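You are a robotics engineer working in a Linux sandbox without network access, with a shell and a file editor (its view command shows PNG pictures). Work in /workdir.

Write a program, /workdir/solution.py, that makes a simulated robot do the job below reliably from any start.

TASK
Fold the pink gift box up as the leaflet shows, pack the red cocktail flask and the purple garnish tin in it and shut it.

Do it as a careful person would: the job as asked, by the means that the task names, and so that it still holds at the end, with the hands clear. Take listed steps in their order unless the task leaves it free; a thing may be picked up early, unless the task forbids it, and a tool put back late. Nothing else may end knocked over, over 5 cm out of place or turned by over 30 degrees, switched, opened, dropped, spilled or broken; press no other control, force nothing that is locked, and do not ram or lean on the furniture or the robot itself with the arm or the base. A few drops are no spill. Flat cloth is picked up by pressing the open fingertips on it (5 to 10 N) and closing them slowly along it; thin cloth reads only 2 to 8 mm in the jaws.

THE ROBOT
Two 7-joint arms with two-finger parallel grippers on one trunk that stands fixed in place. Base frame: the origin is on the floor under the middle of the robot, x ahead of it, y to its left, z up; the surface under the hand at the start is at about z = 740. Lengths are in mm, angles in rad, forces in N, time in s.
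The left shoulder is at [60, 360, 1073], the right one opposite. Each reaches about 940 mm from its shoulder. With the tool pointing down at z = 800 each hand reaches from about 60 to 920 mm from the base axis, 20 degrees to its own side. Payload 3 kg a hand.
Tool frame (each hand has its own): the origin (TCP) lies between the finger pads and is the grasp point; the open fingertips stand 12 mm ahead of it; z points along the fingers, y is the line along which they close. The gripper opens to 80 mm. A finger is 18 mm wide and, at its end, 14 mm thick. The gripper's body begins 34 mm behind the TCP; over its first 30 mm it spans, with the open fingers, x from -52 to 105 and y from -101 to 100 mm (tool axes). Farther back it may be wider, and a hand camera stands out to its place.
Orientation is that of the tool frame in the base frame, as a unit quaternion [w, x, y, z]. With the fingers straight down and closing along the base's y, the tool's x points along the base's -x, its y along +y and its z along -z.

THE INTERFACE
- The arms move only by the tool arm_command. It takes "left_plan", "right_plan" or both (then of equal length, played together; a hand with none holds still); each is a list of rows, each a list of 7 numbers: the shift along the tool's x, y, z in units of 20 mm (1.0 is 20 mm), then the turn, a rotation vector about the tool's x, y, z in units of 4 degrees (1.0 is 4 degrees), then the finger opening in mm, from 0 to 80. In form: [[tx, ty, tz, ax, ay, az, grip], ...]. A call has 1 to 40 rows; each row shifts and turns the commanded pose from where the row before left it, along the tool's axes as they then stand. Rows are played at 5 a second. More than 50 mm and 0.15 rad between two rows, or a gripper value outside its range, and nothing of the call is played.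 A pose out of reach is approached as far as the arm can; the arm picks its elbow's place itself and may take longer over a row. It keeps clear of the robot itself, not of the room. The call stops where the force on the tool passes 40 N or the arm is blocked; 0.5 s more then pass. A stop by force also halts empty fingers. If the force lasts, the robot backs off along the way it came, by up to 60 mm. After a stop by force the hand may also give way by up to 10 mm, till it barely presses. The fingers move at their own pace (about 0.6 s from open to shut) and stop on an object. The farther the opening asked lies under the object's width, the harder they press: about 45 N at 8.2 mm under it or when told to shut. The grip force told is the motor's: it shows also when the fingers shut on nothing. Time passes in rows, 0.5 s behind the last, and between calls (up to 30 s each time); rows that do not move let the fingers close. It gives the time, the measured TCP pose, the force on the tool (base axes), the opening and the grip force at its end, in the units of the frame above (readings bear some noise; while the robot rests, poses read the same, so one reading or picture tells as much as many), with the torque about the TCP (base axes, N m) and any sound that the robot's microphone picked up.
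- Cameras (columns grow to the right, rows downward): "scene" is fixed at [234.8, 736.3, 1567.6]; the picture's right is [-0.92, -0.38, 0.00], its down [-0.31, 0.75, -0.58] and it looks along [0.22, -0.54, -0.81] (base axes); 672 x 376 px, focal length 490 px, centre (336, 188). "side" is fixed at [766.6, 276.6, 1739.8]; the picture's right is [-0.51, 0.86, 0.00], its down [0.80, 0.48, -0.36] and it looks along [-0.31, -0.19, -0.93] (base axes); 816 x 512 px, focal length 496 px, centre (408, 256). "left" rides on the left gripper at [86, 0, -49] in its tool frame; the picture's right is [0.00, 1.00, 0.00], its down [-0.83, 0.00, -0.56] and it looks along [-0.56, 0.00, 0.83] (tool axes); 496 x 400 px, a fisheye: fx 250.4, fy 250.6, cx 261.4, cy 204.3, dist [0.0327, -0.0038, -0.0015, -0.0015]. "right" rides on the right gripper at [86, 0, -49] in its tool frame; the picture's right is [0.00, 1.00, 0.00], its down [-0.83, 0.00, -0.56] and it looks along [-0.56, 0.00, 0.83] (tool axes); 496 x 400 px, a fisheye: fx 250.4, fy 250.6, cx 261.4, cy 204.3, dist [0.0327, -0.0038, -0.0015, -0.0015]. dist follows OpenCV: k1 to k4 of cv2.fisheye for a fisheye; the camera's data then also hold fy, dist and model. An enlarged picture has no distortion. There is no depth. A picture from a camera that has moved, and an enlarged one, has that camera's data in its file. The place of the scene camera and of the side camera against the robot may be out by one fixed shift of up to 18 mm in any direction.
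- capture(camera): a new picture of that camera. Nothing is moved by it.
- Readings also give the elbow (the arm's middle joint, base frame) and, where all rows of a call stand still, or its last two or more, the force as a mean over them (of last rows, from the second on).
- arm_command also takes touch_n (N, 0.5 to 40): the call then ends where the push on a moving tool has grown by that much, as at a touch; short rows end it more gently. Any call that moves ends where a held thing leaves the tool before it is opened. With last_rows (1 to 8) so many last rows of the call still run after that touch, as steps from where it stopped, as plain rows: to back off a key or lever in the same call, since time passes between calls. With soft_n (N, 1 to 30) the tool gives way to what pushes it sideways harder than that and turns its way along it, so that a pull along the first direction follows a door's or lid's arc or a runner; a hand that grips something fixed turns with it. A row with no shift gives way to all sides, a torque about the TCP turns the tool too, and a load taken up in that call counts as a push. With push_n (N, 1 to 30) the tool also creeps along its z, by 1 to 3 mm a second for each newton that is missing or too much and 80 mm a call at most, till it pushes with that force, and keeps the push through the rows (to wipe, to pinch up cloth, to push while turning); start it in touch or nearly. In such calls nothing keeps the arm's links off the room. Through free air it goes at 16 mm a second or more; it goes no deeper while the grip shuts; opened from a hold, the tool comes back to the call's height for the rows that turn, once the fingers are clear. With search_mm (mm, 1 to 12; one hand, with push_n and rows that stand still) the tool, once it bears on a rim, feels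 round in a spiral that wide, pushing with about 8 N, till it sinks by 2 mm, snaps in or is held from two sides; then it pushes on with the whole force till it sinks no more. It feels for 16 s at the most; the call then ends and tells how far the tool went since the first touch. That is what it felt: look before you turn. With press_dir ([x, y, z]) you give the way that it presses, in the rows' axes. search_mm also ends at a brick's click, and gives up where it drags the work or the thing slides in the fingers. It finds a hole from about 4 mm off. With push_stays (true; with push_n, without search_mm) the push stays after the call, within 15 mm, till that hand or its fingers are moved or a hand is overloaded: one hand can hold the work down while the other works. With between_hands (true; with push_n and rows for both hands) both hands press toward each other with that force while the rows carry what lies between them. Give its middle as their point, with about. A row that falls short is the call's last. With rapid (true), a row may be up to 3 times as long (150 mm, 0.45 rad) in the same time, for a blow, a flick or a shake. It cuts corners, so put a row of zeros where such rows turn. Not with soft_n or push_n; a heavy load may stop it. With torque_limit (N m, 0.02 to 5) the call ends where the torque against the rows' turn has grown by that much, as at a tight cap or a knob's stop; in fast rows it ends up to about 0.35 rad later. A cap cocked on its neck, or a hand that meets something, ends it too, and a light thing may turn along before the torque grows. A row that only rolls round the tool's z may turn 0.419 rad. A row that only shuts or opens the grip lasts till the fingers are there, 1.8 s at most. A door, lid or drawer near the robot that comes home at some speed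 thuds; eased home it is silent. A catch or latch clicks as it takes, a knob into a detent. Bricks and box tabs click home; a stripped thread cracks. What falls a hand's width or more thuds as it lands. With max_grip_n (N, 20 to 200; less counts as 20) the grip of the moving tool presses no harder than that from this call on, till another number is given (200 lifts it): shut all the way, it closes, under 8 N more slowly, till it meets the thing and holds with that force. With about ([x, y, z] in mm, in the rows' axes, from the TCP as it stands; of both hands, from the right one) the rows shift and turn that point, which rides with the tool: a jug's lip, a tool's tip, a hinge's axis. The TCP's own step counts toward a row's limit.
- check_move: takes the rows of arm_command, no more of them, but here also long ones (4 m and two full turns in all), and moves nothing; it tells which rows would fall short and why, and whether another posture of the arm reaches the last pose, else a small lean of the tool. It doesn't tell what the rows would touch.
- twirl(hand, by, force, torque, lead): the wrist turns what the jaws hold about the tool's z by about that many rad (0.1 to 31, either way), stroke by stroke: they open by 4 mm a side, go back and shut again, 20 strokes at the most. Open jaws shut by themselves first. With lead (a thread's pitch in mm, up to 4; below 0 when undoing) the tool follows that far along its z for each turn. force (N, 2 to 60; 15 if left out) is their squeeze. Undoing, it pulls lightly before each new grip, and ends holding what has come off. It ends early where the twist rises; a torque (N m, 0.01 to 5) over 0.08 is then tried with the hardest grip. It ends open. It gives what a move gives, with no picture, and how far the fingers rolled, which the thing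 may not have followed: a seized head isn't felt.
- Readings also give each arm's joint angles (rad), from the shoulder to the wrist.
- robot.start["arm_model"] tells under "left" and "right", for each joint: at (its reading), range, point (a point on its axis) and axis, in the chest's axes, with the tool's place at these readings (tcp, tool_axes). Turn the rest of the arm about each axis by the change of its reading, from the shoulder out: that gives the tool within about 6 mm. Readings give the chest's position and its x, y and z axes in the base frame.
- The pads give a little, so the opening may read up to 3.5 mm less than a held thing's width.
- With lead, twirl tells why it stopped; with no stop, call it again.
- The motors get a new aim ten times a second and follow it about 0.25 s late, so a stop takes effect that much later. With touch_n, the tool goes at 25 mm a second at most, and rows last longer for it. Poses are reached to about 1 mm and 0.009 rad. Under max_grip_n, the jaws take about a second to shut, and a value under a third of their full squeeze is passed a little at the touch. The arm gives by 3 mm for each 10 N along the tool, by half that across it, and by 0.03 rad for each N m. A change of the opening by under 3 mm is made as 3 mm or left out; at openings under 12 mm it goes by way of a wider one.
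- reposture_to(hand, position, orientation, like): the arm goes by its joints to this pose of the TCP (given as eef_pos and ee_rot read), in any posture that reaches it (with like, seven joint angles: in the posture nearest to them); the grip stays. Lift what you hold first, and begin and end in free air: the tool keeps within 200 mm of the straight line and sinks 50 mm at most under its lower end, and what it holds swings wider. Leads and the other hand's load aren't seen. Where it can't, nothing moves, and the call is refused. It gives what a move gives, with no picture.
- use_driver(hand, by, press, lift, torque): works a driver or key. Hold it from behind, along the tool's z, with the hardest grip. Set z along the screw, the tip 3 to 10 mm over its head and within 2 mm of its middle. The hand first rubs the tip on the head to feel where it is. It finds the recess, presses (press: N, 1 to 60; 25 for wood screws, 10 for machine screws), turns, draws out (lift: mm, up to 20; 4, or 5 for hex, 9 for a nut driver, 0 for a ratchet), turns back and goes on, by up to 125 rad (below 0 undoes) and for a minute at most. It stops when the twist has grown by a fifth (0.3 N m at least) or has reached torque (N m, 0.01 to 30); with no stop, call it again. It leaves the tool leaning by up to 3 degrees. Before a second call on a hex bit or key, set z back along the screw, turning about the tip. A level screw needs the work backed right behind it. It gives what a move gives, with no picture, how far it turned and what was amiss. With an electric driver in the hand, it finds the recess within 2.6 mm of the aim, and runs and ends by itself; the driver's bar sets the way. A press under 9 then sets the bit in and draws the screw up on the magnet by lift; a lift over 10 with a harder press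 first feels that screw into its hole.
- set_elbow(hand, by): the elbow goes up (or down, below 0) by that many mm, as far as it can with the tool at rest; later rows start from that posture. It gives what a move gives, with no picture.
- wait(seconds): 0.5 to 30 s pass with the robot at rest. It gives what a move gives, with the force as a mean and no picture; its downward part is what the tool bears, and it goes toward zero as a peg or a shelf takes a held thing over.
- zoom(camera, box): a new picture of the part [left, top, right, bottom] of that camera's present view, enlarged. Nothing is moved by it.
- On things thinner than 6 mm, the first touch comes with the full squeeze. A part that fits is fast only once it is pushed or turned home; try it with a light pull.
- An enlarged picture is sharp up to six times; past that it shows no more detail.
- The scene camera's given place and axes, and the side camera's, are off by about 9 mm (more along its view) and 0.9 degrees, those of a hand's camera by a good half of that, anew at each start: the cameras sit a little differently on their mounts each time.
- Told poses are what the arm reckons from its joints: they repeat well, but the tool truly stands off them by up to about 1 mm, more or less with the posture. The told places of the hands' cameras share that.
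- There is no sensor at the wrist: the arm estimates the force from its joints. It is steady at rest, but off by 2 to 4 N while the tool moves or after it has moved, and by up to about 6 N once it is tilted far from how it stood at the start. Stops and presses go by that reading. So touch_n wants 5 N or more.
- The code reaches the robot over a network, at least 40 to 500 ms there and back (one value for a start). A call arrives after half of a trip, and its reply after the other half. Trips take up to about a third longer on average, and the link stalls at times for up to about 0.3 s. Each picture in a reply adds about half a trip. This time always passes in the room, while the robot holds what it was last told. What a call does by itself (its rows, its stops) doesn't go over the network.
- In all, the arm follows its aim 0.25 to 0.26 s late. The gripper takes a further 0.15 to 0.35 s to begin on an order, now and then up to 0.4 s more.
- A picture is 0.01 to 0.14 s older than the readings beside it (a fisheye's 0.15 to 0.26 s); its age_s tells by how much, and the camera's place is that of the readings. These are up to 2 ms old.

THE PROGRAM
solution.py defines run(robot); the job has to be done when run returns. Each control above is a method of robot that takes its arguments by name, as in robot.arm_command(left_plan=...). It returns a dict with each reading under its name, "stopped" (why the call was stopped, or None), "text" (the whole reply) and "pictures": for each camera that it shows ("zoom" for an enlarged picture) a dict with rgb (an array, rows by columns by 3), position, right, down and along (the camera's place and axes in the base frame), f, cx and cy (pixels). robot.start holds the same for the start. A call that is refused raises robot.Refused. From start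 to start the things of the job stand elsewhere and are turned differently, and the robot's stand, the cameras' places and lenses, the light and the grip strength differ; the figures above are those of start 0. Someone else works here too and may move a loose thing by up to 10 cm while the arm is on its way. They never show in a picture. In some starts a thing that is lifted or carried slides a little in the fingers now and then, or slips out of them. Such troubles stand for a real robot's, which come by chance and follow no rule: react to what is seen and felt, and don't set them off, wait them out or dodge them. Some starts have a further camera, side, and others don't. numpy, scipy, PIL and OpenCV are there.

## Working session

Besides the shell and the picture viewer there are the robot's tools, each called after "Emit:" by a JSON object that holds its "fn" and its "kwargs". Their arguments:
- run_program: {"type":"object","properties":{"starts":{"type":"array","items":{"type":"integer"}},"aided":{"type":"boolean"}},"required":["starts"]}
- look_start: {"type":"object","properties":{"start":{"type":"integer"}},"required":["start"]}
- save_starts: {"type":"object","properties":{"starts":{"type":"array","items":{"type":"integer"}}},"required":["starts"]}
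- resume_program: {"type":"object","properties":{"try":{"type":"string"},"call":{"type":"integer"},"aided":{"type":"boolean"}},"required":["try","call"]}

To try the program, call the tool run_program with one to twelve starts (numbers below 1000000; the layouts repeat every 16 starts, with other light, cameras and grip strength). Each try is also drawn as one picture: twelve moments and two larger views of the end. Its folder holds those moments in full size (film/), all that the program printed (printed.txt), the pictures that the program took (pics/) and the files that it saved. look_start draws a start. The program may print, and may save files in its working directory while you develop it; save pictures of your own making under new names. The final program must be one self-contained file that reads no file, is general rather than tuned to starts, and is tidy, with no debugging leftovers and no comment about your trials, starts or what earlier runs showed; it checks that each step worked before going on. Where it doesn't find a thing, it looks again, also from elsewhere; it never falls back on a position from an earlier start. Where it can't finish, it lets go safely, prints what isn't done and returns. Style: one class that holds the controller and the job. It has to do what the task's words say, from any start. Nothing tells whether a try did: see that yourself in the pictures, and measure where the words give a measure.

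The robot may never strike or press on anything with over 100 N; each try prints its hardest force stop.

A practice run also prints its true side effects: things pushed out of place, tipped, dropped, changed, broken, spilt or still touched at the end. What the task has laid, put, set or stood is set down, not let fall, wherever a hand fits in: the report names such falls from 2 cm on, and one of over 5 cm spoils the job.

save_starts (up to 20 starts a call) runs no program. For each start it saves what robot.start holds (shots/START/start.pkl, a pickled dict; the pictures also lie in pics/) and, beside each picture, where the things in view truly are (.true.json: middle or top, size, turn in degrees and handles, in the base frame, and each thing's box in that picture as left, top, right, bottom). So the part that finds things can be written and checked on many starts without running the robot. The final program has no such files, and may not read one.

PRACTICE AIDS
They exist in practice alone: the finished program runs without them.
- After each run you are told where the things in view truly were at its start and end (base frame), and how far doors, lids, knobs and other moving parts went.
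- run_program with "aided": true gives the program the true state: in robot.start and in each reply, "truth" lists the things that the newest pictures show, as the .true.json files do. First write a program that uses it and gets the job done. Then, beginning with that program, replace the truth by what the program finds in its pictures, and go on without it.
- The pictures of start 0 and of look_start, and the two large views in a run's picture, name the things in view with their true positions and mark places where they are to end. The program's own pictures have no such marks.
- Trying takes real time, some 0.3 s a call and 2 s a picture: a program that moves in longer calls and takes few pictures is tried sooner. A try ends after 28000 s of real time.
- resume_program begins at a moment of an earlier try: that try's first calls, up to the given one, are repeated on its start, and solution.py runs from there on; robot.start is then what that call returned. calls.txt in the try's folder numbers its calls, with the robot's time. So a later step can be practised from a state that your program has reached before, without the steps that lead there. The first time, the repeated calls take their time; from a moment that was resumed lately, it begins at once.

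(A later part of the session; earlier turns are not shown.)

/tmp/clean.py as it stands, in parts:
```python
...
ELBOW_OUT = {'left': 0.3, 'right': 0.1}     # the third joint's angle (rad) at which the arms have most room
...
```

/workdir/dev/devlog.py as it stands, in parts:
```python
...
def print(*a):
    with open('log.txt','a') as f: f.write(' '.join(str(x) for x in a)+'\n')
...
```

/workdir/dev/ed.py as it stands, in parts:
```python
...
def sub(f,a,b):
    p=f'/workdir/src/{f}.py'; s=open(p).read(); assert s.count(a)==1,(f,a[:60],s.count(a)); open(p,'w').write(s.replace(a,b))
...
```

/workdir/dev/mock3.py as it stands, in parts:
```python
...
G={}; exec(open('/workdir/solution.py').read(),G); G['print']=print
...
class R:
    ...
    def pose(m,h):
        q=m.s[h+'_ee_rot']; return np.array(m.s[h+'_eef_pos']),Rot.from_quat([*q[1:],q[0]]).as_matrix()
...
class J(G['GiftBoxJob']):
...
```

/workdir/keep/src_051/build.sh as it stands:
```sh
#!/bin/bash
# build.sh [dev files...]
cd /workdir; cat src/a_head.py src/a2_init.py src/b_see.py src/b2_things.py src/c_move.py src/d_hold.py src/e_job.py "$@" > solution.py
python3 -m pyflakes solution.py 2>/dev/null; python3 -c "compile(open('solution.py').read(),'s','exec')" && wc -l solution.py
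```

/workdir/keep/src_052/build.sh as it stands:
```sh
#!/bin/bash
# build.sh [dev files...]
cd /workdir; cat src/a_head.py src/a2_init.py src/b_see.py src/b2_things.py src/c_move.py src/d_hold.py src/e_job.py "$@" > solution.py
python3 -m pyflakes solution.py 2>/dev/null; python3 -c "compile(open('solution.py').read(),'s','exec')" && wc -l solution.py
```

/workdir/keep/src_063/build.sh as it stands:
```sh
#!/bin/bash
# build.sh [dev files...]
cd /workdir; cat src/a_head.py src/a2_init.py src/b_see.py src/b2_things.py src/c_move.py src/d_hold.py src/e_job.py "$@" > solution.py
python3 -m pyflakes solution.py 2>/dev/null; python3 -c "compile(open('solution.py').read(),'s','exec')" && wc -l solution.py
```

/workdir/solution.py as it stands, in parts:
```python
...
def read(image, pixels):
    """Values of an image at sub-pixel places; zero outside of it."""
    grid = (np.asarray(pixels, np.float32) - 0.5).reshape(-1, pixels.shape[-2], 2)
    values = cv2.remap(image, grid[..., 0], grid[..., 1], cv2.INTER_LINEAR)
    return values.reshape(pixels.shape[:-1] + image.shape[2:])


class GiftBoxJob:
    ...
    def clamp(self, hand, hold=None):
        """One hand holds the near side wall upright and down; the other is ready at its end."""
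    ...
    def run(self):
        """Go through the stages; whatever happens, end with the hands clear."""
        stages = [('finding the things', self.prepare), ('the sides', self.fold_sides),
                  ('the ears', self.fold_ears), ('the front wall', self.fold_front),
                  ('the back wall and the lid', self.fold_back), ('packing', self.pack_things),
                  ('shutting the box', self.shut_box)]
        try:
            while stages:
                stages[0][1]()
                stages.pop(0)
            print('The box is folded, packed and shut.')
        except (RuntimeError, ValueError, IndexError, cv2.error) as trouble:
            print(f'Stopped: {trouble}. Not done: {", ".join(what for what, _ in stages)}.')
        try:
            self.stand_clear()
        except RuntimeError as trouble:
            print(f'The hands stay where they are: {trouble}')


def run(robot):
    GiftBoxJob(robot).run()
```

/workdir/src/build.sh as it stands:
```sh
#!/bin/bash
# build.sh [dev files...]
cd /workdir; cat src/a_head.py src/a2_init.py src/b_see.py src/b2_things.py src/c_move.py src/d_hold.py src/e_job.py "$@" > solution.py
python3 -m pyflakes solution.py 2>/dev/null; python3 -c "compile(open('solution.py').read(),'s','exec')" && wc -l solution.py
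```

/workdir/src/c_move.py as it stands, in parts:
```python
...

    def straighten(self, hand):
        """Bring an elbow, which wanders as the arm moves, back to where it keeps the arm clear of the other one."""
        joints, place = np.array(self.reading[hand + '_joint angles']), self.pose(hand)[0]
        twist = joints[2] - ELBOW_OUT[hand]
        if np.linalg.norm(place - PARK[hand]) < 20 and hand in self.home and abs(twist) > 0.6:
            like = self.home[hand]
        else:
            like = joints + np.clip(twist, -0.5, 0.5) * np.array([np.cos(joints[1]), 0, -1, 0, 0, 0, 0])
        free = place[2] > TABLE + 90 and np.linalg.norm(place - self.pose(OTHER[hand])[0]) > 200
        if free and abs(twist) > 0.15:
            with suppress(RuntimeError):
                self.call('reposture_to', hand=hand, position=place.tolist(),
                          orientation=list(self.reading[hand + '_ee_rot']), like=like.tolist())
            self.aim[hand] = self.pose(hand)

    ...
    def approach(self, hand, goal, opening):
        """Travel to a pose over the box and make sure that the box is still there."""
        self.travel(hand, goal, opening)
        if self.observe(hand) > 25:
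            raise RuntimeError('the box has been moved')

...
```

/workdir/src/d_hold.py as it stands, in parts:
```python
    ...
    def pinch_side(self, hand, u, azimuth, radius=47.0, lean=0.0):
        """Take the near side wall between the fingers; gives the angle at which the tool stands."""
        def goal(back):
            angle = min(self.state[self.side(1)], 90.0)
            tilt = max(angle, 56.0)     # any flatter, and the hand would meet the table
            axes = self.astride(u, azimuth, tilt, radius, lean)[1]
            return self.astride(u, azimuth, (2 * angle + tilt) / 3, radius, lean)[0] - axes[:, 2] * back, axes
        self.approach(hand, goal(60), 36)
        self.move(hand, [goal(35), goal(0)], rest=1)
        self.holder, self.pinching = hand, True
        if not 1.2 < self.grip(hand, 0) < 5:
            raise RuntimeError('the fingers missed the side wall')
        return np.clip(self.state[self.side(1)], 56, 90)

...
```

```bash
cd /workdir && cat dev/mock3.py; cat dev/devlog.py; cat dev/brief.sh
```

```text
# kinematic stand-in with joints and arm-arm clearance:  mock3.py [-v] starts...
import sys,pickle,json,traceback,numpy as np
sys.path.insert(0,'/workdir/dev')
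from arm import *
G={}; exec(open('/workdir/solution.py').read(),G); G['print']=print
V='-v' in sys.argv
np.set_printoptions(precision=2,suppress=True,linewidth=200)
H=('left','right')
EDGE={0:(360,-280),1:(410,-280),2:(410,-325),3:(460,-225),4:(510,-425),5:(460,-430),6:(410,-280),7:(510,-230),8:(410,-280),9:(460,-370),10:(460,-330),11:(410,-425),12:(360,-425),13:(360,-330),14:(460,-425),15:(510,-430)}
def truth(s):
    import glob; T={}
    for f in glob.glob(f'/workdir/shots/{s}/pics/*.true.json'):
        t=json.load(open(f)); T.update({x['name']:x for x in (t['things'] if isinstance(t,dict) else t)})
    return T
class R:
    class Refused(Exception): pass
    def __init__(m,s):
        m.start=pickle.load(open(f'/workdir/shots/{s}/start.pkl','rb')); m.s=dict(m.start); m.s['text']=''; m.s['stopped']=None; m.n=0
        m.q={h:track(h,m.s[h+'_joint angles'],*m.pose(h))[0] for h in H}; m.log=[]; m.sync()
    def pose(m,h):
        q=m.s[h+'_ee_rot']; return np.array(m.s[h+'_eef_pos']),Rot.from_quat([*q[1:],q[0]]).as_matrix()
    def sync(m):
        for h in H: m.s[h+'_joint angles']=list(m.q[h]); m.s[h+'_elbow']=list(fk(h,m.q[h])[2][3])
    def follow(m,plans):
        q=dict(m.q); X={h:m.pose(h) for h in H}; worst=(999,'',''); short=0; lim=(9,'')
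        for i in range(max(len(p) for p in plans.values())):
            for h,p in plans.items():
                r=p[i]
                if not any(r[:6]): continue
                x,M=X[h]; n=int(max(np.linalg.norm(r[:3])*20/30,np.linalg.norm(r[3:6])*4/6))+1; d=M@np.array(r[:3])*20/n; Q=Rot.from_rotvec(np.radians(np.array(r[3:6])*4)/n).as_matrix()
                for _ in range(n): x=x+d; M=M@Q; q[h],e=track(h,q[h],x,M)
                X[h]=x,M; short=max(short,e); g=np.minimum(q[h]-RG[:,0],RG[:,1]-q[h]); lim=min(lim,(round(g.min(),2),f'{h[0]}{g.argmin()+1}'))
            if np.linalg.norm(X['left'][0]-X['right'][0])<420 and any(any(p[i][:6]) for p in plans.values()): worst=min(worst,clear(q['left'],q['right'],*[m.s[h+'_gripper_width'] for h in H]))
        return q,X,worst,short,lim
    def note(m,worst,short,lim):
        st=[f.name for f in traceback.extract_stack() if f.filename=='<string>']; k=max([i for i,n in enumerate(st) if n=='step'] or [0])
        m.log.append(('/'.join(n for n in st[k+1:] if n not in('<lambda>','play','call','move')),worst,short,lim,[round(swivel(h,m.q[h])) for h in H]))
    def arm_command(m,left_plan=None,right_plan=None,**k):
        m.s=dict(m.s); m.n+=1; plans={h:p for h,p in zip(H,(left_plan,right_plan)) if p}
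        for p in plans.values():
            assert 1<=len(p)<=40,len(p); json.dumps(p)
            for r in p: assert np.linalg.norm(r[:3])*20<=50 and np.radians(np.linalg.norm(r[3:6])*4)<=.15 and 0<=r[6]<=80,r
        m.q,X,*res=m.follow(plans); m.note(*res)
        for h,p in plans.items():
            r=p[-1]; q=Rot.from_matrix(X[h][1]).as_quat(); m.s[h+'_eef_pos']=list(X[h][0]); m.s[h+'_ee_rot']=[q[3],*q[:3]]; m.s[h+'_gripper_width']={0:2.6,40:51}.get(r[6],r[6])
            m.s[h+'_ft_force']=[0,0,25*(abs(np.linalg.norm(p[0][:3])*20-1.1)<.12)]
        m.s['clock']+=len(left_plan or right_plan)*.2+.8; m.s['text']='heard: click'; m.sync()
        return m.s
    def reposture_to(m,hand,position,orientation,like):
        json.dumps([position,orientation,like]); m.s=dict(m.s); m.s[hand+'_eef_pos']=position; m.s[hand+'_ee_rot']=orientation; m.n+=1
        q,e=track(hand,like,*m.pose(hand)); assert e<3,e; q0=m.q[hand]; worst=(999,'',''); dev=0
        for t in np.linspace(0,1,6):
            m.q={**m.q,hand:q0+(q-q0)*t}; worst=min(worst,clear(m.q['left'],m.q['right'])); dev=max(dev,np.linalg.norm(fk(hand,m.q[hand])[0]-position))
        m.note(worst,0,(9,'')); m.dev.append(round(dev)); m.sync(); m.s['clock']+=1.5; return m.s
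    dev=[]
    def check_move(m,**k):
        assert all(1<=len(p)<=40 for p in k.values()) and len({len(p) for p in k.values()})==1; json.dumps(k); m.n+=1
        _,_,worst,short,lim=m.follow({h[:-5]:p for h,p in k.items()})
        if short>3 or worst[0]<-8:
            if V: print('   check',traceback.extract_stack()[-5].name,worst,round(short),lim)
            return {'short':1,'text':''}
        return {'text':''}
    def wait(m,seconds): m.s['clock']+=seconds; return m.s
    def capture(m,camera): m.n+=1; return {**m.s,'pictures':m.start['pictures']}
class J(G['GiftBoxJob']):
    def survey(s):
        T=truth(s.no); b=T['pink gift box']; s.state.update(x=b['centre'][0],y=b['centre'][1],yaw=(b['yaw']-90)%360); s.edge,s.table_end=EDGE[s.no%16]
        f=T['red cocktail flask']; t=T.get('purple garnish tin',{'centre':[865,46]})
        s.things={'flask':(np.array(f['centre'][:2])-9.5*G['unit'](f['yaw']+90),f['yaw']+90),'tin':(np.array(t['centre'][:2],float),0)}
        next(s.overviews()); list(s.calibration_views())
    def choose_station(s):
        super().choose_station(); s.lee={n:s.leeway(n,*s.things[n]) for n in s.things}
    def make_view(s,h,p): return None
    def plan_view(s,*a): return np.ones((180,310))
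    def observe(s,h,*p):
        s.robot.n+=1
        for n in p:
            if 'wing' in n and s.state[n]>0: s.state[n]=92
            if n=='back' and s.state['flap']>0 and s.state[n]==44 and not s.state['tipped'] and not hasattr(s,'sag'): s.state[n]=s.sag=26
        return 0
    def find(s,n,h=0): return 0
    def find_box(s,*p): s.park()
    def put(s,h,pose,o):
        super().put(h,pose,o); n=s.cur; s.things[n]=(pose[0][:2],np.degrees(np.arctan2(pose[1][1,0],pose[1][0,0]))+s.rel if o>70 else 0)
        if o>70: print("   put",h,n,pose[0].round(),round(s.things[n][1]),s.state["front"]>0,s.state["back"]>0)
    def haul(s,h,n,g,c=()):
        mv=s.move; p0=s.aim[h][0]
        def move(hand,way,**k): print('   haul',n,h,'z',round(max(w[0][2] for w in way)-752),'n',len(way),'from',((p0-s.at(0,0,0))@s.axes).round()[:2],'turn',round(s.heading(h,g[1])-s.heading(h,s.aim[h][1]))); mv(hand,way,**k)
        s.move=move; super().haul(h,n,g,c); del s.move
    def pick(s,h,n,*a): s.cur=n; p=super().pick(h,n,*a); s.rel=s.things[n][1]-np.degrees(np.arctan2(p[1][1,0],p[1][0,0])); return p
if __name__=='__main__':
  for st in [a for a in sys.argv[1:] if a!='-v']:
    r=R(st); j=J(r); j.no=int(st); j.run(); print("START",st,{n:round(j.lee[n]) for n in j.lee},'calls',r.n,'time',round(r.s['clock']),j.station,'reposture',r.dev if V else (len(r.dev),max(r.dev or [0]))); R.dev=[]
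    last=None; out=[]
    for name,w,short,lim,sw in r.log:
        top=name.split('/')[0]
        if not out or out[-1][0]!=top: out.append([top,(999,),0,(9,''),None,''])
        o=out[-1]
        if w<o[1]: o[1]=w; o[4]=sw; o[5]=name[len(top):]
        o[2]=max(o[2],short); o[3]=min(o[3],lim)
    for top,w,short,lim,sw,sub in out:
        if V or w[0]<18 or short>2 or lim[0]<.03: print(f'  {top+sub:44} {w[0]:4.0f} {"-".join(w[1:]):14} sw{sw} short {short:.0f} lim {lim[0]} {lim[1]}')


# ---------------------------------------------------------------- development wrapper
import pickle, base64, traceback, time
np.set_printoptions(precision=1, suppress=True, linewidth=220)
def print(*a):
    with open('log.txt','a') as f: f.write(' '.join(str(x) for x in a)+'\n')
TN={'front':'front wall','rim':'wall top','inner':'inner wall','back':'back wall','lid':'lid','flap':'lid flap'}
for _s,_w in ((1,'right'),(-1,'left')):
    TN.update({part('side',_s):f'{_w} side',part('wing',_s):f'{_w} lid wing',part('front ear',_s):f'{_w} front ear',part('back ear',_s):f'{_w} back ear'})
PIV={'pink gift box':((0,0),[]),'left side':((0,-76.5),[]),'right side':((0,76.5),[]),'front wall':((81.5,0),[]),'back wall':((-81.5,0),[]),
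 'lid':((-134.5,0),['back wall']),'lid flap':((-287.5,0),['back wall','lid']),'wall top':((134.5,0),['front wall']),'inner wall':((141.3,0),['front wall','wall top'])}
SNAP=None; FROM=0; UPTO=99; TRACE=False
KEEP=('home','aim','opening','holder','pinching','clicks','cast','state','edge','table_end','station','things')
def short(n): return ''.join(w[0] for w in n.rstrip('+-').split())+(n[-1] if n[-1] in '+-' else n[1])
class Dev(GiftBoxJob):
    def __init__(s,robot):
        s.n=0; s.T={}; s.fresh=set(); s.looks=[]; s.snaps={}; s.pics={}; s.stage=0; s.rec=[]
        super().__init__(robot)
        if SNAP:
            d=pickle.loads(base64.b64decode(SNAP)); s.n=d.pop('n'); s.__dict__.update(d); s.state.setdefault('tipped',0.0)
    def call(s,control,**k):
        s.n+=1; r=super().call(control,**k); t=r.get('truth')
        if t:
            if isinstance(t,dict): t=t['things']
            t={x['name'].replace('pink gift box ',''):x for x in t}; s.T.update(t); s.fresh=set(t)
        if control=='check_move':
            s.why=[v for q,v in r.items() if 'short' in q]
            if s.why: print('     check',str(s.why)[:170])
        elif control!='capture':
            s.rec.append(dict(n=s.n,control=control,who='/'.join(f.name for f in traceback.extract_stack() if f.name not in ('call','play','move','<lambda>','step','fold_step','run','_f','<module>'))[-60:],hands=[h for h in HANDS if h+'_plan' in k or k.get('hand')==h],r={q:v for q,v in r.items() if q not in ('pictures','truth','text')},aim=dict(s.aim),state=dict(s.state),truth=s.true_state(),ttext=s.true_text(),things={q:s.T[q] for q in s.fresh if 'flask' in q or 'tin' in q}))
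            for l in r['text'].split('\n'):
                if not l.startswith(('clock','left_','right_','chest','left joints','right joints','stops so far','hardest')): print(f'  NOTE #{s.n} {traceback.extract_stack()[-4].name}/{traceback.extract_stack()[-5].name}:',l[:200])
            if TRACE and s.station is not None:
                B=s.axes.T; print(f'      #{s.n}',*[f"{h[0]}{B@(s.pose(h)[0]-s.at(0,0,0))} F{B@s.force(h)} g{s.width(h):.1f}" for h in HANDS if h+'_plan' in k],s.true_text())
        return r
    def capture(s,hand):
        v=super().capture(hand); v['n']=s.n; return v
    def true_state(s):
        if 'pink gift box' not in s.T: return None
        A=[];Q=[]; b=s.T['pink gift box']
        for n,(p,par) in PIV.items():
            if n in s.fresh and all(q in s.fresh and abs(s.T[q]['now'])<3 for q in par): A.append(p); Q.append(s.T[n].get('pivot',s.T[n]['centre'])[:2])
        if len(A)<3: c,yaw=b['centre'][:2],b['yaw']-90
        else:
            A,Q=np.array(A,float),np.array(Q,float); a,q=A-A.mean(0),Q-Q.mean(0)
            yaw=np.degrees(np.arctan2((a[:,0]*q[:,1]-a[:,1]*q[:,0]).sum(),(a*q).sum())); c=Q.mean(0)-rot(UP,yaw)[:2,:2]@A.mean(0)
        return {'x':c[0],'y':c[1],'yaw':yaw%360,**{n:s.T[t]['now'] for n,t in TN.items() if t in s.fresh}}
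    def true_text(s):
        t=s.true_state()
        return '' if not t else f"T({t['x']:.0f},{t['y']:.0f},{t['yaw']:.0f}) "+' '.join(f'{short(n)}{t[n]:.0f}' for n in TN if abs(t.get(n,0))>3)
    def refine(s,*a,**k):
        r=super().refine(*a,**k); s.q=r[2:]; return r
    def fit(s,views,state,panels=()):
        r=super().fit(views,state,panels); t=s.true_state(); st=traceback.extract_stack()
        who=[f.name for f in st if f.name not in ('fit','observe','look','approach')][-1]
        s.looks.append(dict(n=[(v['n'],v['hand']) for v in views],prior=dict(state),panels=panels,result=r and dict(r),truth=t,cast=dict(s.cast),who=who))
        o=f"[{s.reading['clock']:.0f}] #{s.n} {who} {views[0]['hand'][0]} n{s.q[0]} {s.q[1]:.2f}"
        if r is None: o+=' FAILED '+s.true_text()
        else:
            o+=f" ({r['x']:.0f},{r['y']:.0f},{r['yaw']:.0f})"
            if t: o+=f" e{np.array([r['x']-t['x'],r['y']-t['y'],(r['yaw']-t['yaw']+180)%360-180])}"
            o+=' '+' '.join(f"{short(n)}{r[n]:.0f}"+(f"/{t[n]:.0f}" if t and n in t else '') for n in TN if n in panels or (t and n in t and abs(t[n]-r[n])>6))
        print(o); return r
    def find_thing(s,views,name):
        r=super().find_thing(views,name); t=s.T.get({'flask':'red cocktail flask','tin':'purple garnish tin'}[name])
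        print(f"[{s.reading['clock']:.0f}] #{s.n} {name}",r and (r[0]+(9.5*unit(r[1]) if name=='flask' else 0),round(r[1])),t and (t['centre'],t['yaw']+90,t['tilt'])); return r
    def step(s,what,action,done=None,panels=(),tries=4):
        if done is None or not done():
            s.snaps[s.n]=(s.stage,what,pickle.dumps({'n':s.n,**{k:getattr(s,k) for k in KEEP}})); print(f'== #{s.n} {what}'); s.save()
        return super().step(what,action,done,panels,tries)
    def choose_station(s):
        super().choose_station(); t=s.true_state(); r=s.state
        print('edge',s.edge,s.table_end,'station',s.station,'pose',np.array([r[k] for k in POSE]),t and np.array([r[k]-t[k] for k in POSE]),'mount',np.array([r[k] for k in MOUNT]))
    def save(s): pickle.dump((s.looks,s.snaps,s.rec),open('dev.pkl','wb'))
for _i,_n in enumerate(('prepare','fold_sides','fold_ears','fold_front','fold_back','pack_things','shut_box')):
    def _f(s,_i=_i,_n=_n):
        if FROM<=_i<=UPTO: s.stage=_i; getattr(GiftBoxJob,_n)(s)
    setattr(Dev,_n,_f)
def run(robot):
    d=Dev(robot)
    try: d.run()
    except Exception: print(traceback.format_exc())
    print('END',d.reading['clock'],d.true_text()); d.save()
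#!/usr/bin/env python3
# brief.sh RUN : steps, troubles and notes only
import sys,glob,re
for d in sorted(glob.glob(f'/workdir/runs/{sys.argv[1]}*')):
    out=[];ck=0;last=''
    for l in open(d+'/log.txt'):
        l=l.rstrip()
        if l.startswith('     check'): ck+=1; continue
        if l.startswith('edge') or 'held thing left' in l and 'NOTE' in l or (l.startswith('[') and 'FAILED' not in l): continue
        if ck: out.append(f'<{ck}ck>'); ck=0
        if l.startswith('=='): out.append(l.split()[1]+':'+''.join(w[0] for w in l.split()[2:] if w not in('the','a','in'))); continue
        if 'click' in l: out.append('click'); continue
        l=re.sub(r'the commanded pose.*|\(the readings.*','',l).replace(' the ',' ')
        out.append('\n   !'+(l[:46] if 'FAILED' in l else l.strip()[:150])+'\n  ')
    print('---',d.split('/')[-1],re.sub(r'\n\s*\n','\n',' '.join(out)))
```

```bash
cd /workdir && cat > /tmp/q2.py <<'EOF'
import sys,os; hold=eval(sys.argv[1]); lays=sys.argv[2:]; sys.argv=['x']; sys.path.insert(0,'/workdir/dev')
src=open('/workdir/dev/mock3.py').read().split("if __name__")[0]
src=src.replace("exec(open('/workdir/solution.py').read(),G)","""exec(open('/workdir/solution.py').read().replace("self.clamp('left')\\n        held = self.pose","self.clamp('left', %r)\\n        held = self.pose"),G)""" % (hold,))
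exec(src)
import io,contextlib
for n in lays:
    r=R(n); j=J(r); j.no=int(n); rec=[]
    note=r.note
    def nn(*a):
        note(*a)
        if 'rock' in r.log[-1][0]: rec.append((r.log[-1],r.q['left'].copy()))
    r.note=nn
    with contextlib.redirect_stdout(io.StringIO()) as o: j.run()
    print(hold,n,'q3 max',round(max(abs(q[2]) for _,q in rec),2),'clear',min(l[1] for l,_ in rec)[:3],'lim',min(l[3] for l,_ in rec),'short',round(max(l[2] for l,_ in rec)),'dev',max(r.dev), 'The box is folded' in o.getvalue()); R.dev=[]
EOF
nproc; for h in "(30,0,15)" "(20,0,10)" "(0,0,5)" "(40,0,20)"; do python3 /tmp/q2.py "$h" 0 1 5 4 3 & done; wait
```

```text
2
(0, 0, 5) 0 q3 max 0.62 clear (np.float64(-70.02338228722768), 'l6', 'hand') lim (np.float64(0.2), 'l4') short 0 dev 4 False
(0, 0, 5) 1 q3 max 0.57 clear (np.float64(-70.02327470088478), 'l6', 'hand') lim (np.float64(0.32), 'l4') short 0 dev 2 False
(0, 0, 5) 5 q3 max 0.5 clear (np.float64(-70.02317791143292), 'l6', 'hand') lim (np.float64(0.45), 'l4') short 0 dev 2 False
(0, 0, 5) 4 q3 max 0.34 clear (np.float64(-70.02292669849903), 'l6', 'hand') lim (np.float64(0.62), 'l4') short 0 dev 3 False
(0, 0, 5) 3 q3 max 0.42 clear (np.float64(-70.02319792608952), 'l6', 'hand') lim (np.float64(0.44), 'l4') short 0 dev 5 False
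(20, 0, 10) 0 q3 max 0.5 clear (np.float64(-69.13766070801763), 'l6', 'hand') lim (np.float64(0.17), 'l4') short 0 dev 4 False
(20, 0, 10) 1 q3 max 0.48 clear (np.float64(-69.49589887530925), 'l6', 'hand') lim (np.float64(0.29), 'l4') short 0 dev 3 False
(20, 0, 10) 5 q3 max 0.47 clear (np.float64(-68.70053137255113), 'l6', 'hand') lim (np.float64(0.41), 'l4') short 0 dev 2 False
(20, 0, 10) 4 q3 max 0.34 clear (np.float64(-69.9694778181398), 'l6', 'hand') lim (np.float64(0.58), 'l4') short 0 dev 4 False
(20, 0, 10) 3 q3 max 0.38 clear (np.float64(-69.76090992078593), 'l6', 'hand') lim (np.float64(0.41), 'l4') short 0 dev 5 False
(30, 0, 15) 0 q3 max 0.42 clear (np.float64(-33.567085899166294), 'l6', 'hand') lim (np.float64(0.15), 'l4') short 0 dev 4 False
(30, 0, 15) 1 q3 max 0.47 clear (np.float64(-34.144811523306274), 'l6', 'hand') lim (np.float64(0.28), 'l4') short 0 dev 2 False
(30, 0, 15) 5 q3 max 0.44 clear (np.float64(-34.84038804120647), 'l6', 'hand') lim (np.float64(0.41), 'l4') short 0 dev 3 False
(30, 0, 15) 4 q3 max 0.34 clear (np.float64(-35.877762563757315), 'l6', 'hand') lim (np.float64(0.57), 'l4') short 0 dev 5 False
(30, 0, 15) 3 q3 max 0.38 clear (np.float64(-34.7388925995238), 'l6', 'hand') lim (np.float64(0.4), 'l4') short 0 dev 5 False
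(40, 0, 20) 0 q3 max 1.82 clear (np.float64(5.658167890012805), 'l6', 'hand') lim (np.float64(0.08), 'l4') short 0 dev 165 True
(40, 0, 20) 1 q3 max 1.66 clear (np.float64(5.228413798642933), 'l6', 'hand') lim (np.float64(0.22), 'l4') short 0 dev 157 True
(40, 0, 20) 5 q3 max 1.47 clear (np.float64(4.496780625267789), 'l6', 'hand') lim (np.float64(0.36), 'l4') short 0 dev 156 True
(40, 0, 20) 4 q3 max 1.17 clear (np.float64(3.3991013903813183), 'l6', 'hand') lim (np.float64(0.53), 'l4') short 0 dev 5 True
(40, 0, 20) 3 q3 max 1.49 clear (np.float64(4.575589879905124), 'l6', 'hand') lim (np.float64(0.35), 'l4') short 0 dev 154 True
```

```bash
cd /workdir && cat > /tmp/q3.py <<'EOF'
import sys,os; bias=float(sys.argv[1]); lays=sys.argv[2:]; sys.argv=['x']; sys.path.insert(0,'/workdir/dev')
src=open('/workdir/dev/mock3.py').read().split("if __name__")[0]
exec(src)
class J2(J):
    def rock(s,t):
        if not t: G['ELBOW_OUT']['left']=bias
        super().rock(t); G['ELBOW_OUT']['left']=0.3
import io,contextlib
for n in lays:
    r=R(n); j=J2(r); j.no=int(n); rec=[]
    note=r.note
    def nn(*a):
        note(*a)
        if 'rock' in r.log[-1][0] and j.state['flap']>10: rec.append((r.log[-1],r.q['left'].copy()))
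    r.note=nn
    with contextlib.redirect_stdout(io.StringIO()) as o: j.run()
    print(bias,n,'q3',[round(float(q[2]),2) for _,q in rec],'clear',round(min(l[1] for l,_ in rec)[0]),'lim',float(min(l[3] for l,_ in rec)[0]),'dev',max(r.dev), 'The box is folded' in o.getvalue()); R.dev=[]
EOF
python3 /tmp/q3.py 0 0 1 5 4 3 > /tmp/o1 & python3 /tmp/q3.py -0.3 0 1 5 4 3 > /tmp/o2; wait; cat /tmp/o1 /tmp/o2
```

```text
0.0 0 q3 [0.03, -0.73, -0.73, -0.73, -0.28, 0.26, 0.24, 0.24, 0.24, 0.24, 0.43, 0.43, 0.43, 0.31, 0.01, 0.01, 0.01] clear 66 lim 0.13 dev 8 True
0.0 1 q3 [0.05, -0.57, -0.57, -0.57, -0.07, 0.38, 0.36, 0.36, 0.36, 0.35, 0.99, 0.99, 0.99, 1.23, 0.76, 0.76, 0.76] clear 66 lim 0.29 dev 5 True
0.0 5 q3 [0.1, -0.32, -0.32, -0.01, 0.33, 0.29, 0.29, 0.29, 0.29, 0.89, 0.89, 0.89, 1.3, 0.84, 0.84, 0.84] clear 66 lim 0.39 dev 5 True
0.0 4 q3 [0.08, -0.16, -0.16, -0.02, 0.2, 0.17, 0.17, 0.17, 0.17, 0.77, 0.77, 0.77, 0.98, 0.57, 0.57] clear 66 lim 0.54 dev 5 True
0.0 3 q3 [0.1, -0.33, -0.33, -0.01, 0.34, 0.3, 0.3, 0.3, 0.3, 0.9, 0.9, 0.9, 1.33, 0.86, 0.86, 0.86] clear 66 lim 0.38 dev 5 True
-0.3 0 q3 [-0.14, -0.93, -0.93, -0.93, -0.5, 0.04, 0.02, 0.02, 0.02, 0.02, 0.17, 0.17, 0.17, 0.04, -0.29, -0.29, -0.29] clear 66 lim 0.12 dev 8 True
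-0.3 1 q3 [-0.12, -0.78, -0.78, -0.78, -0.3, 0.15, 0.12, 0.12, 0.12, 0.12, 0.59, 0.59, 0.59, 0.48, -0.02, -0.02, -0.02] clear 66 lim 0.28 dev 6 True
-0.3 5 q3 [-0.0, -0.43, -0.43, -0.1, -0.12, -0.12, -0.12, -0.12, 0.41, 0.41, 0.41, 0.28, -0.21, -0.21, -0.21] clear 66 lim 0.42 dev 6 True
-0.3 4 q3 [-0.11, -0.35, -0.35, -0.15, -0.16, -0.16, -0.16, -0.16, 0.45, 0.45, 0.45, 0.36, -0.12, -0.12] clear 66 lim 0.57 dev 6 True
-0.3 3 q3 [-0.0, -0.44, -0.44, -0.1, -0.12, -0.12, -0.12, -0.12, 0.4, 0.4, 0.4, 0.27, -0.23, -0.23, -0.23] clear 66 lim 0.41 dev 6 True
```

```bash
cd /workdir && cat dev/ed.py && python3 - <<'EOF'
import sys; sys.path.insert(0,'dev')
from ed import *
sub('c_move','''    def straighten(self, hand):
        """Bring an elbow, which wanders as the arm moves, back to where it keeps the arm clear of the other one."""
        joints, place = np.array(self.reading[hand + '_joint angles']), self.pose(hand)[0]
        twist = joints[2] - ELBOW_OUT[hand]
''','''    def straighten(self, hand, spare=0.0):
        """Bring an elbow, which wanders as the arm moves, back to where it keeps the arm clear of the other one.

        With spare (rad), it is set that much farther in, ahead of a move that swings it outward.
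        """
        joints, place = np.array(self.reading[hand + '_joint angles']), self.pose(hand)[0]
        twist = joints[2] - ELBOW_OUT[hand] + spare
''')
sub('d_hold','''        self.approach(hand, goal(60), 36)
''','''        self.approach(hand, goal(60), 36)
        for spare in (0.2, 0.45) if self.state['tipped'] else ():
            self.straighten(hand, spare)
''')
EOF
src/build.sh; cat > /tmp/q3.py <<'EOF'
import sys,os; lays=sys.argv[1:]; sys.argv=['x']; sys.path.insert(0,'/workdir/dev')
src=open('/workdir/dev/mock3.py').read().split("if __name__")[0]
exec(src)
import io,contextlib
for n in lays:
    r=R(n); j=J(r); j.no=int(n); rec=[]
    note=r.note
    def nn(*a):
        note(*a)
        if 'rock' in r.log[-1][0] and j.state['flap']>10: rec.append((r.log[-1],r.q['left'].copy()))
    r.note=nn
    with contextlib.redirect_stdout(io.StringIO()) as o: j.run()
    print(n,'q3',[round(float(q[2]),2) for _,q in rec],'clear',round(min(l[1] for l,_ in rec)[0]),'lim',float(min(l[3] for l,_ in rec)[0]),'dev',max(r.dev), 'The box is folded' in o.getvalue()); R.dev=[]
EOF
python3 /tmp/q3.py 0 1 5 > /tmp/o1 & python3 /tmp/q3.py 4 3 12 > /tmp/o2; wait; cat /tmp/o1 /tmp/o2
```

```text
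# from ed import sub, between : exact edits in src/
def sub(f,a,b):
    p=f'/workdir/src/{f}.py'; s=open(p).read(); assert s.count(a)==1,(f,a[:60],s.count(a)); open(p,'w').write(s.replace(a,b))
def between(f,a,z,b):
    p=f'/workdir/src/{f}.py'; s=open(p).read(); i=s.index(a); j=s.index(z,i+1) if z else len(s); open(p,'w').write(s[:i]+b+s[j:])
1716 solution.py
0 q3 [-0.42, -0.42, -0.42, 0.04, 0.6, 0.11, -0.15, -0.17, -0.17, -0.17, -0.17, -0.02, -0.02, -0.02, -0.16, 0.28, 0.28, 0.28] clear 66 lim 0.12 dev 8 True
1 q3 [-0.29, -0.29, -0.29, 0.22, 0.69, 0.19, -0.15, -0.17, -0.17, -0.17, -0.17, 0.2, 0.2, 0.2, 0.05, 0.3, 0.3, 0.3] clear 66 lim 0.27 dev 5 True
5 q3 [-0.03, -0.03, 0.29, 0.65, 0.15, -0.15, -0.17, -0.17, -0.17, -0.17, 0.35, 0.35, 0.35, 0.21, 0.21, 0.21] clear 66 lim 0.42 dev 5 True
4 q3 [0.0, 0.0, 0.27, 0.49, 0.12, -0.14, -0.15, -0.15, -0.15, -0.15, 0.46, 0.46, 0.46, 0.38, 0.38] clear 65 lim 0.57 dev 5 True
3 q3 [-0.04, -0.04, 0.29, 0.66, 0.16, -0.15, -0.17, -0.17, -0.17, -0.17, 0.34, 0.34, 0.34, 0.2, 0.2, 0.2] clear 66 lim 0.41 dev 5 True
12 q3 [-0.42, -0.42, -0.42, 0.04, 0.6, 0.11, -0.15, -0.17, -0.17, -0.17, -0.17, -0.02, -0.02, -0.02, -0.16, 0.28, 0.28, 0.28] clear 66 lim 0.12 dev 8 True
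```

```bash
cd /workdir && src/build.sh dev/devlog.py
```

```text
1800 solution.py
```

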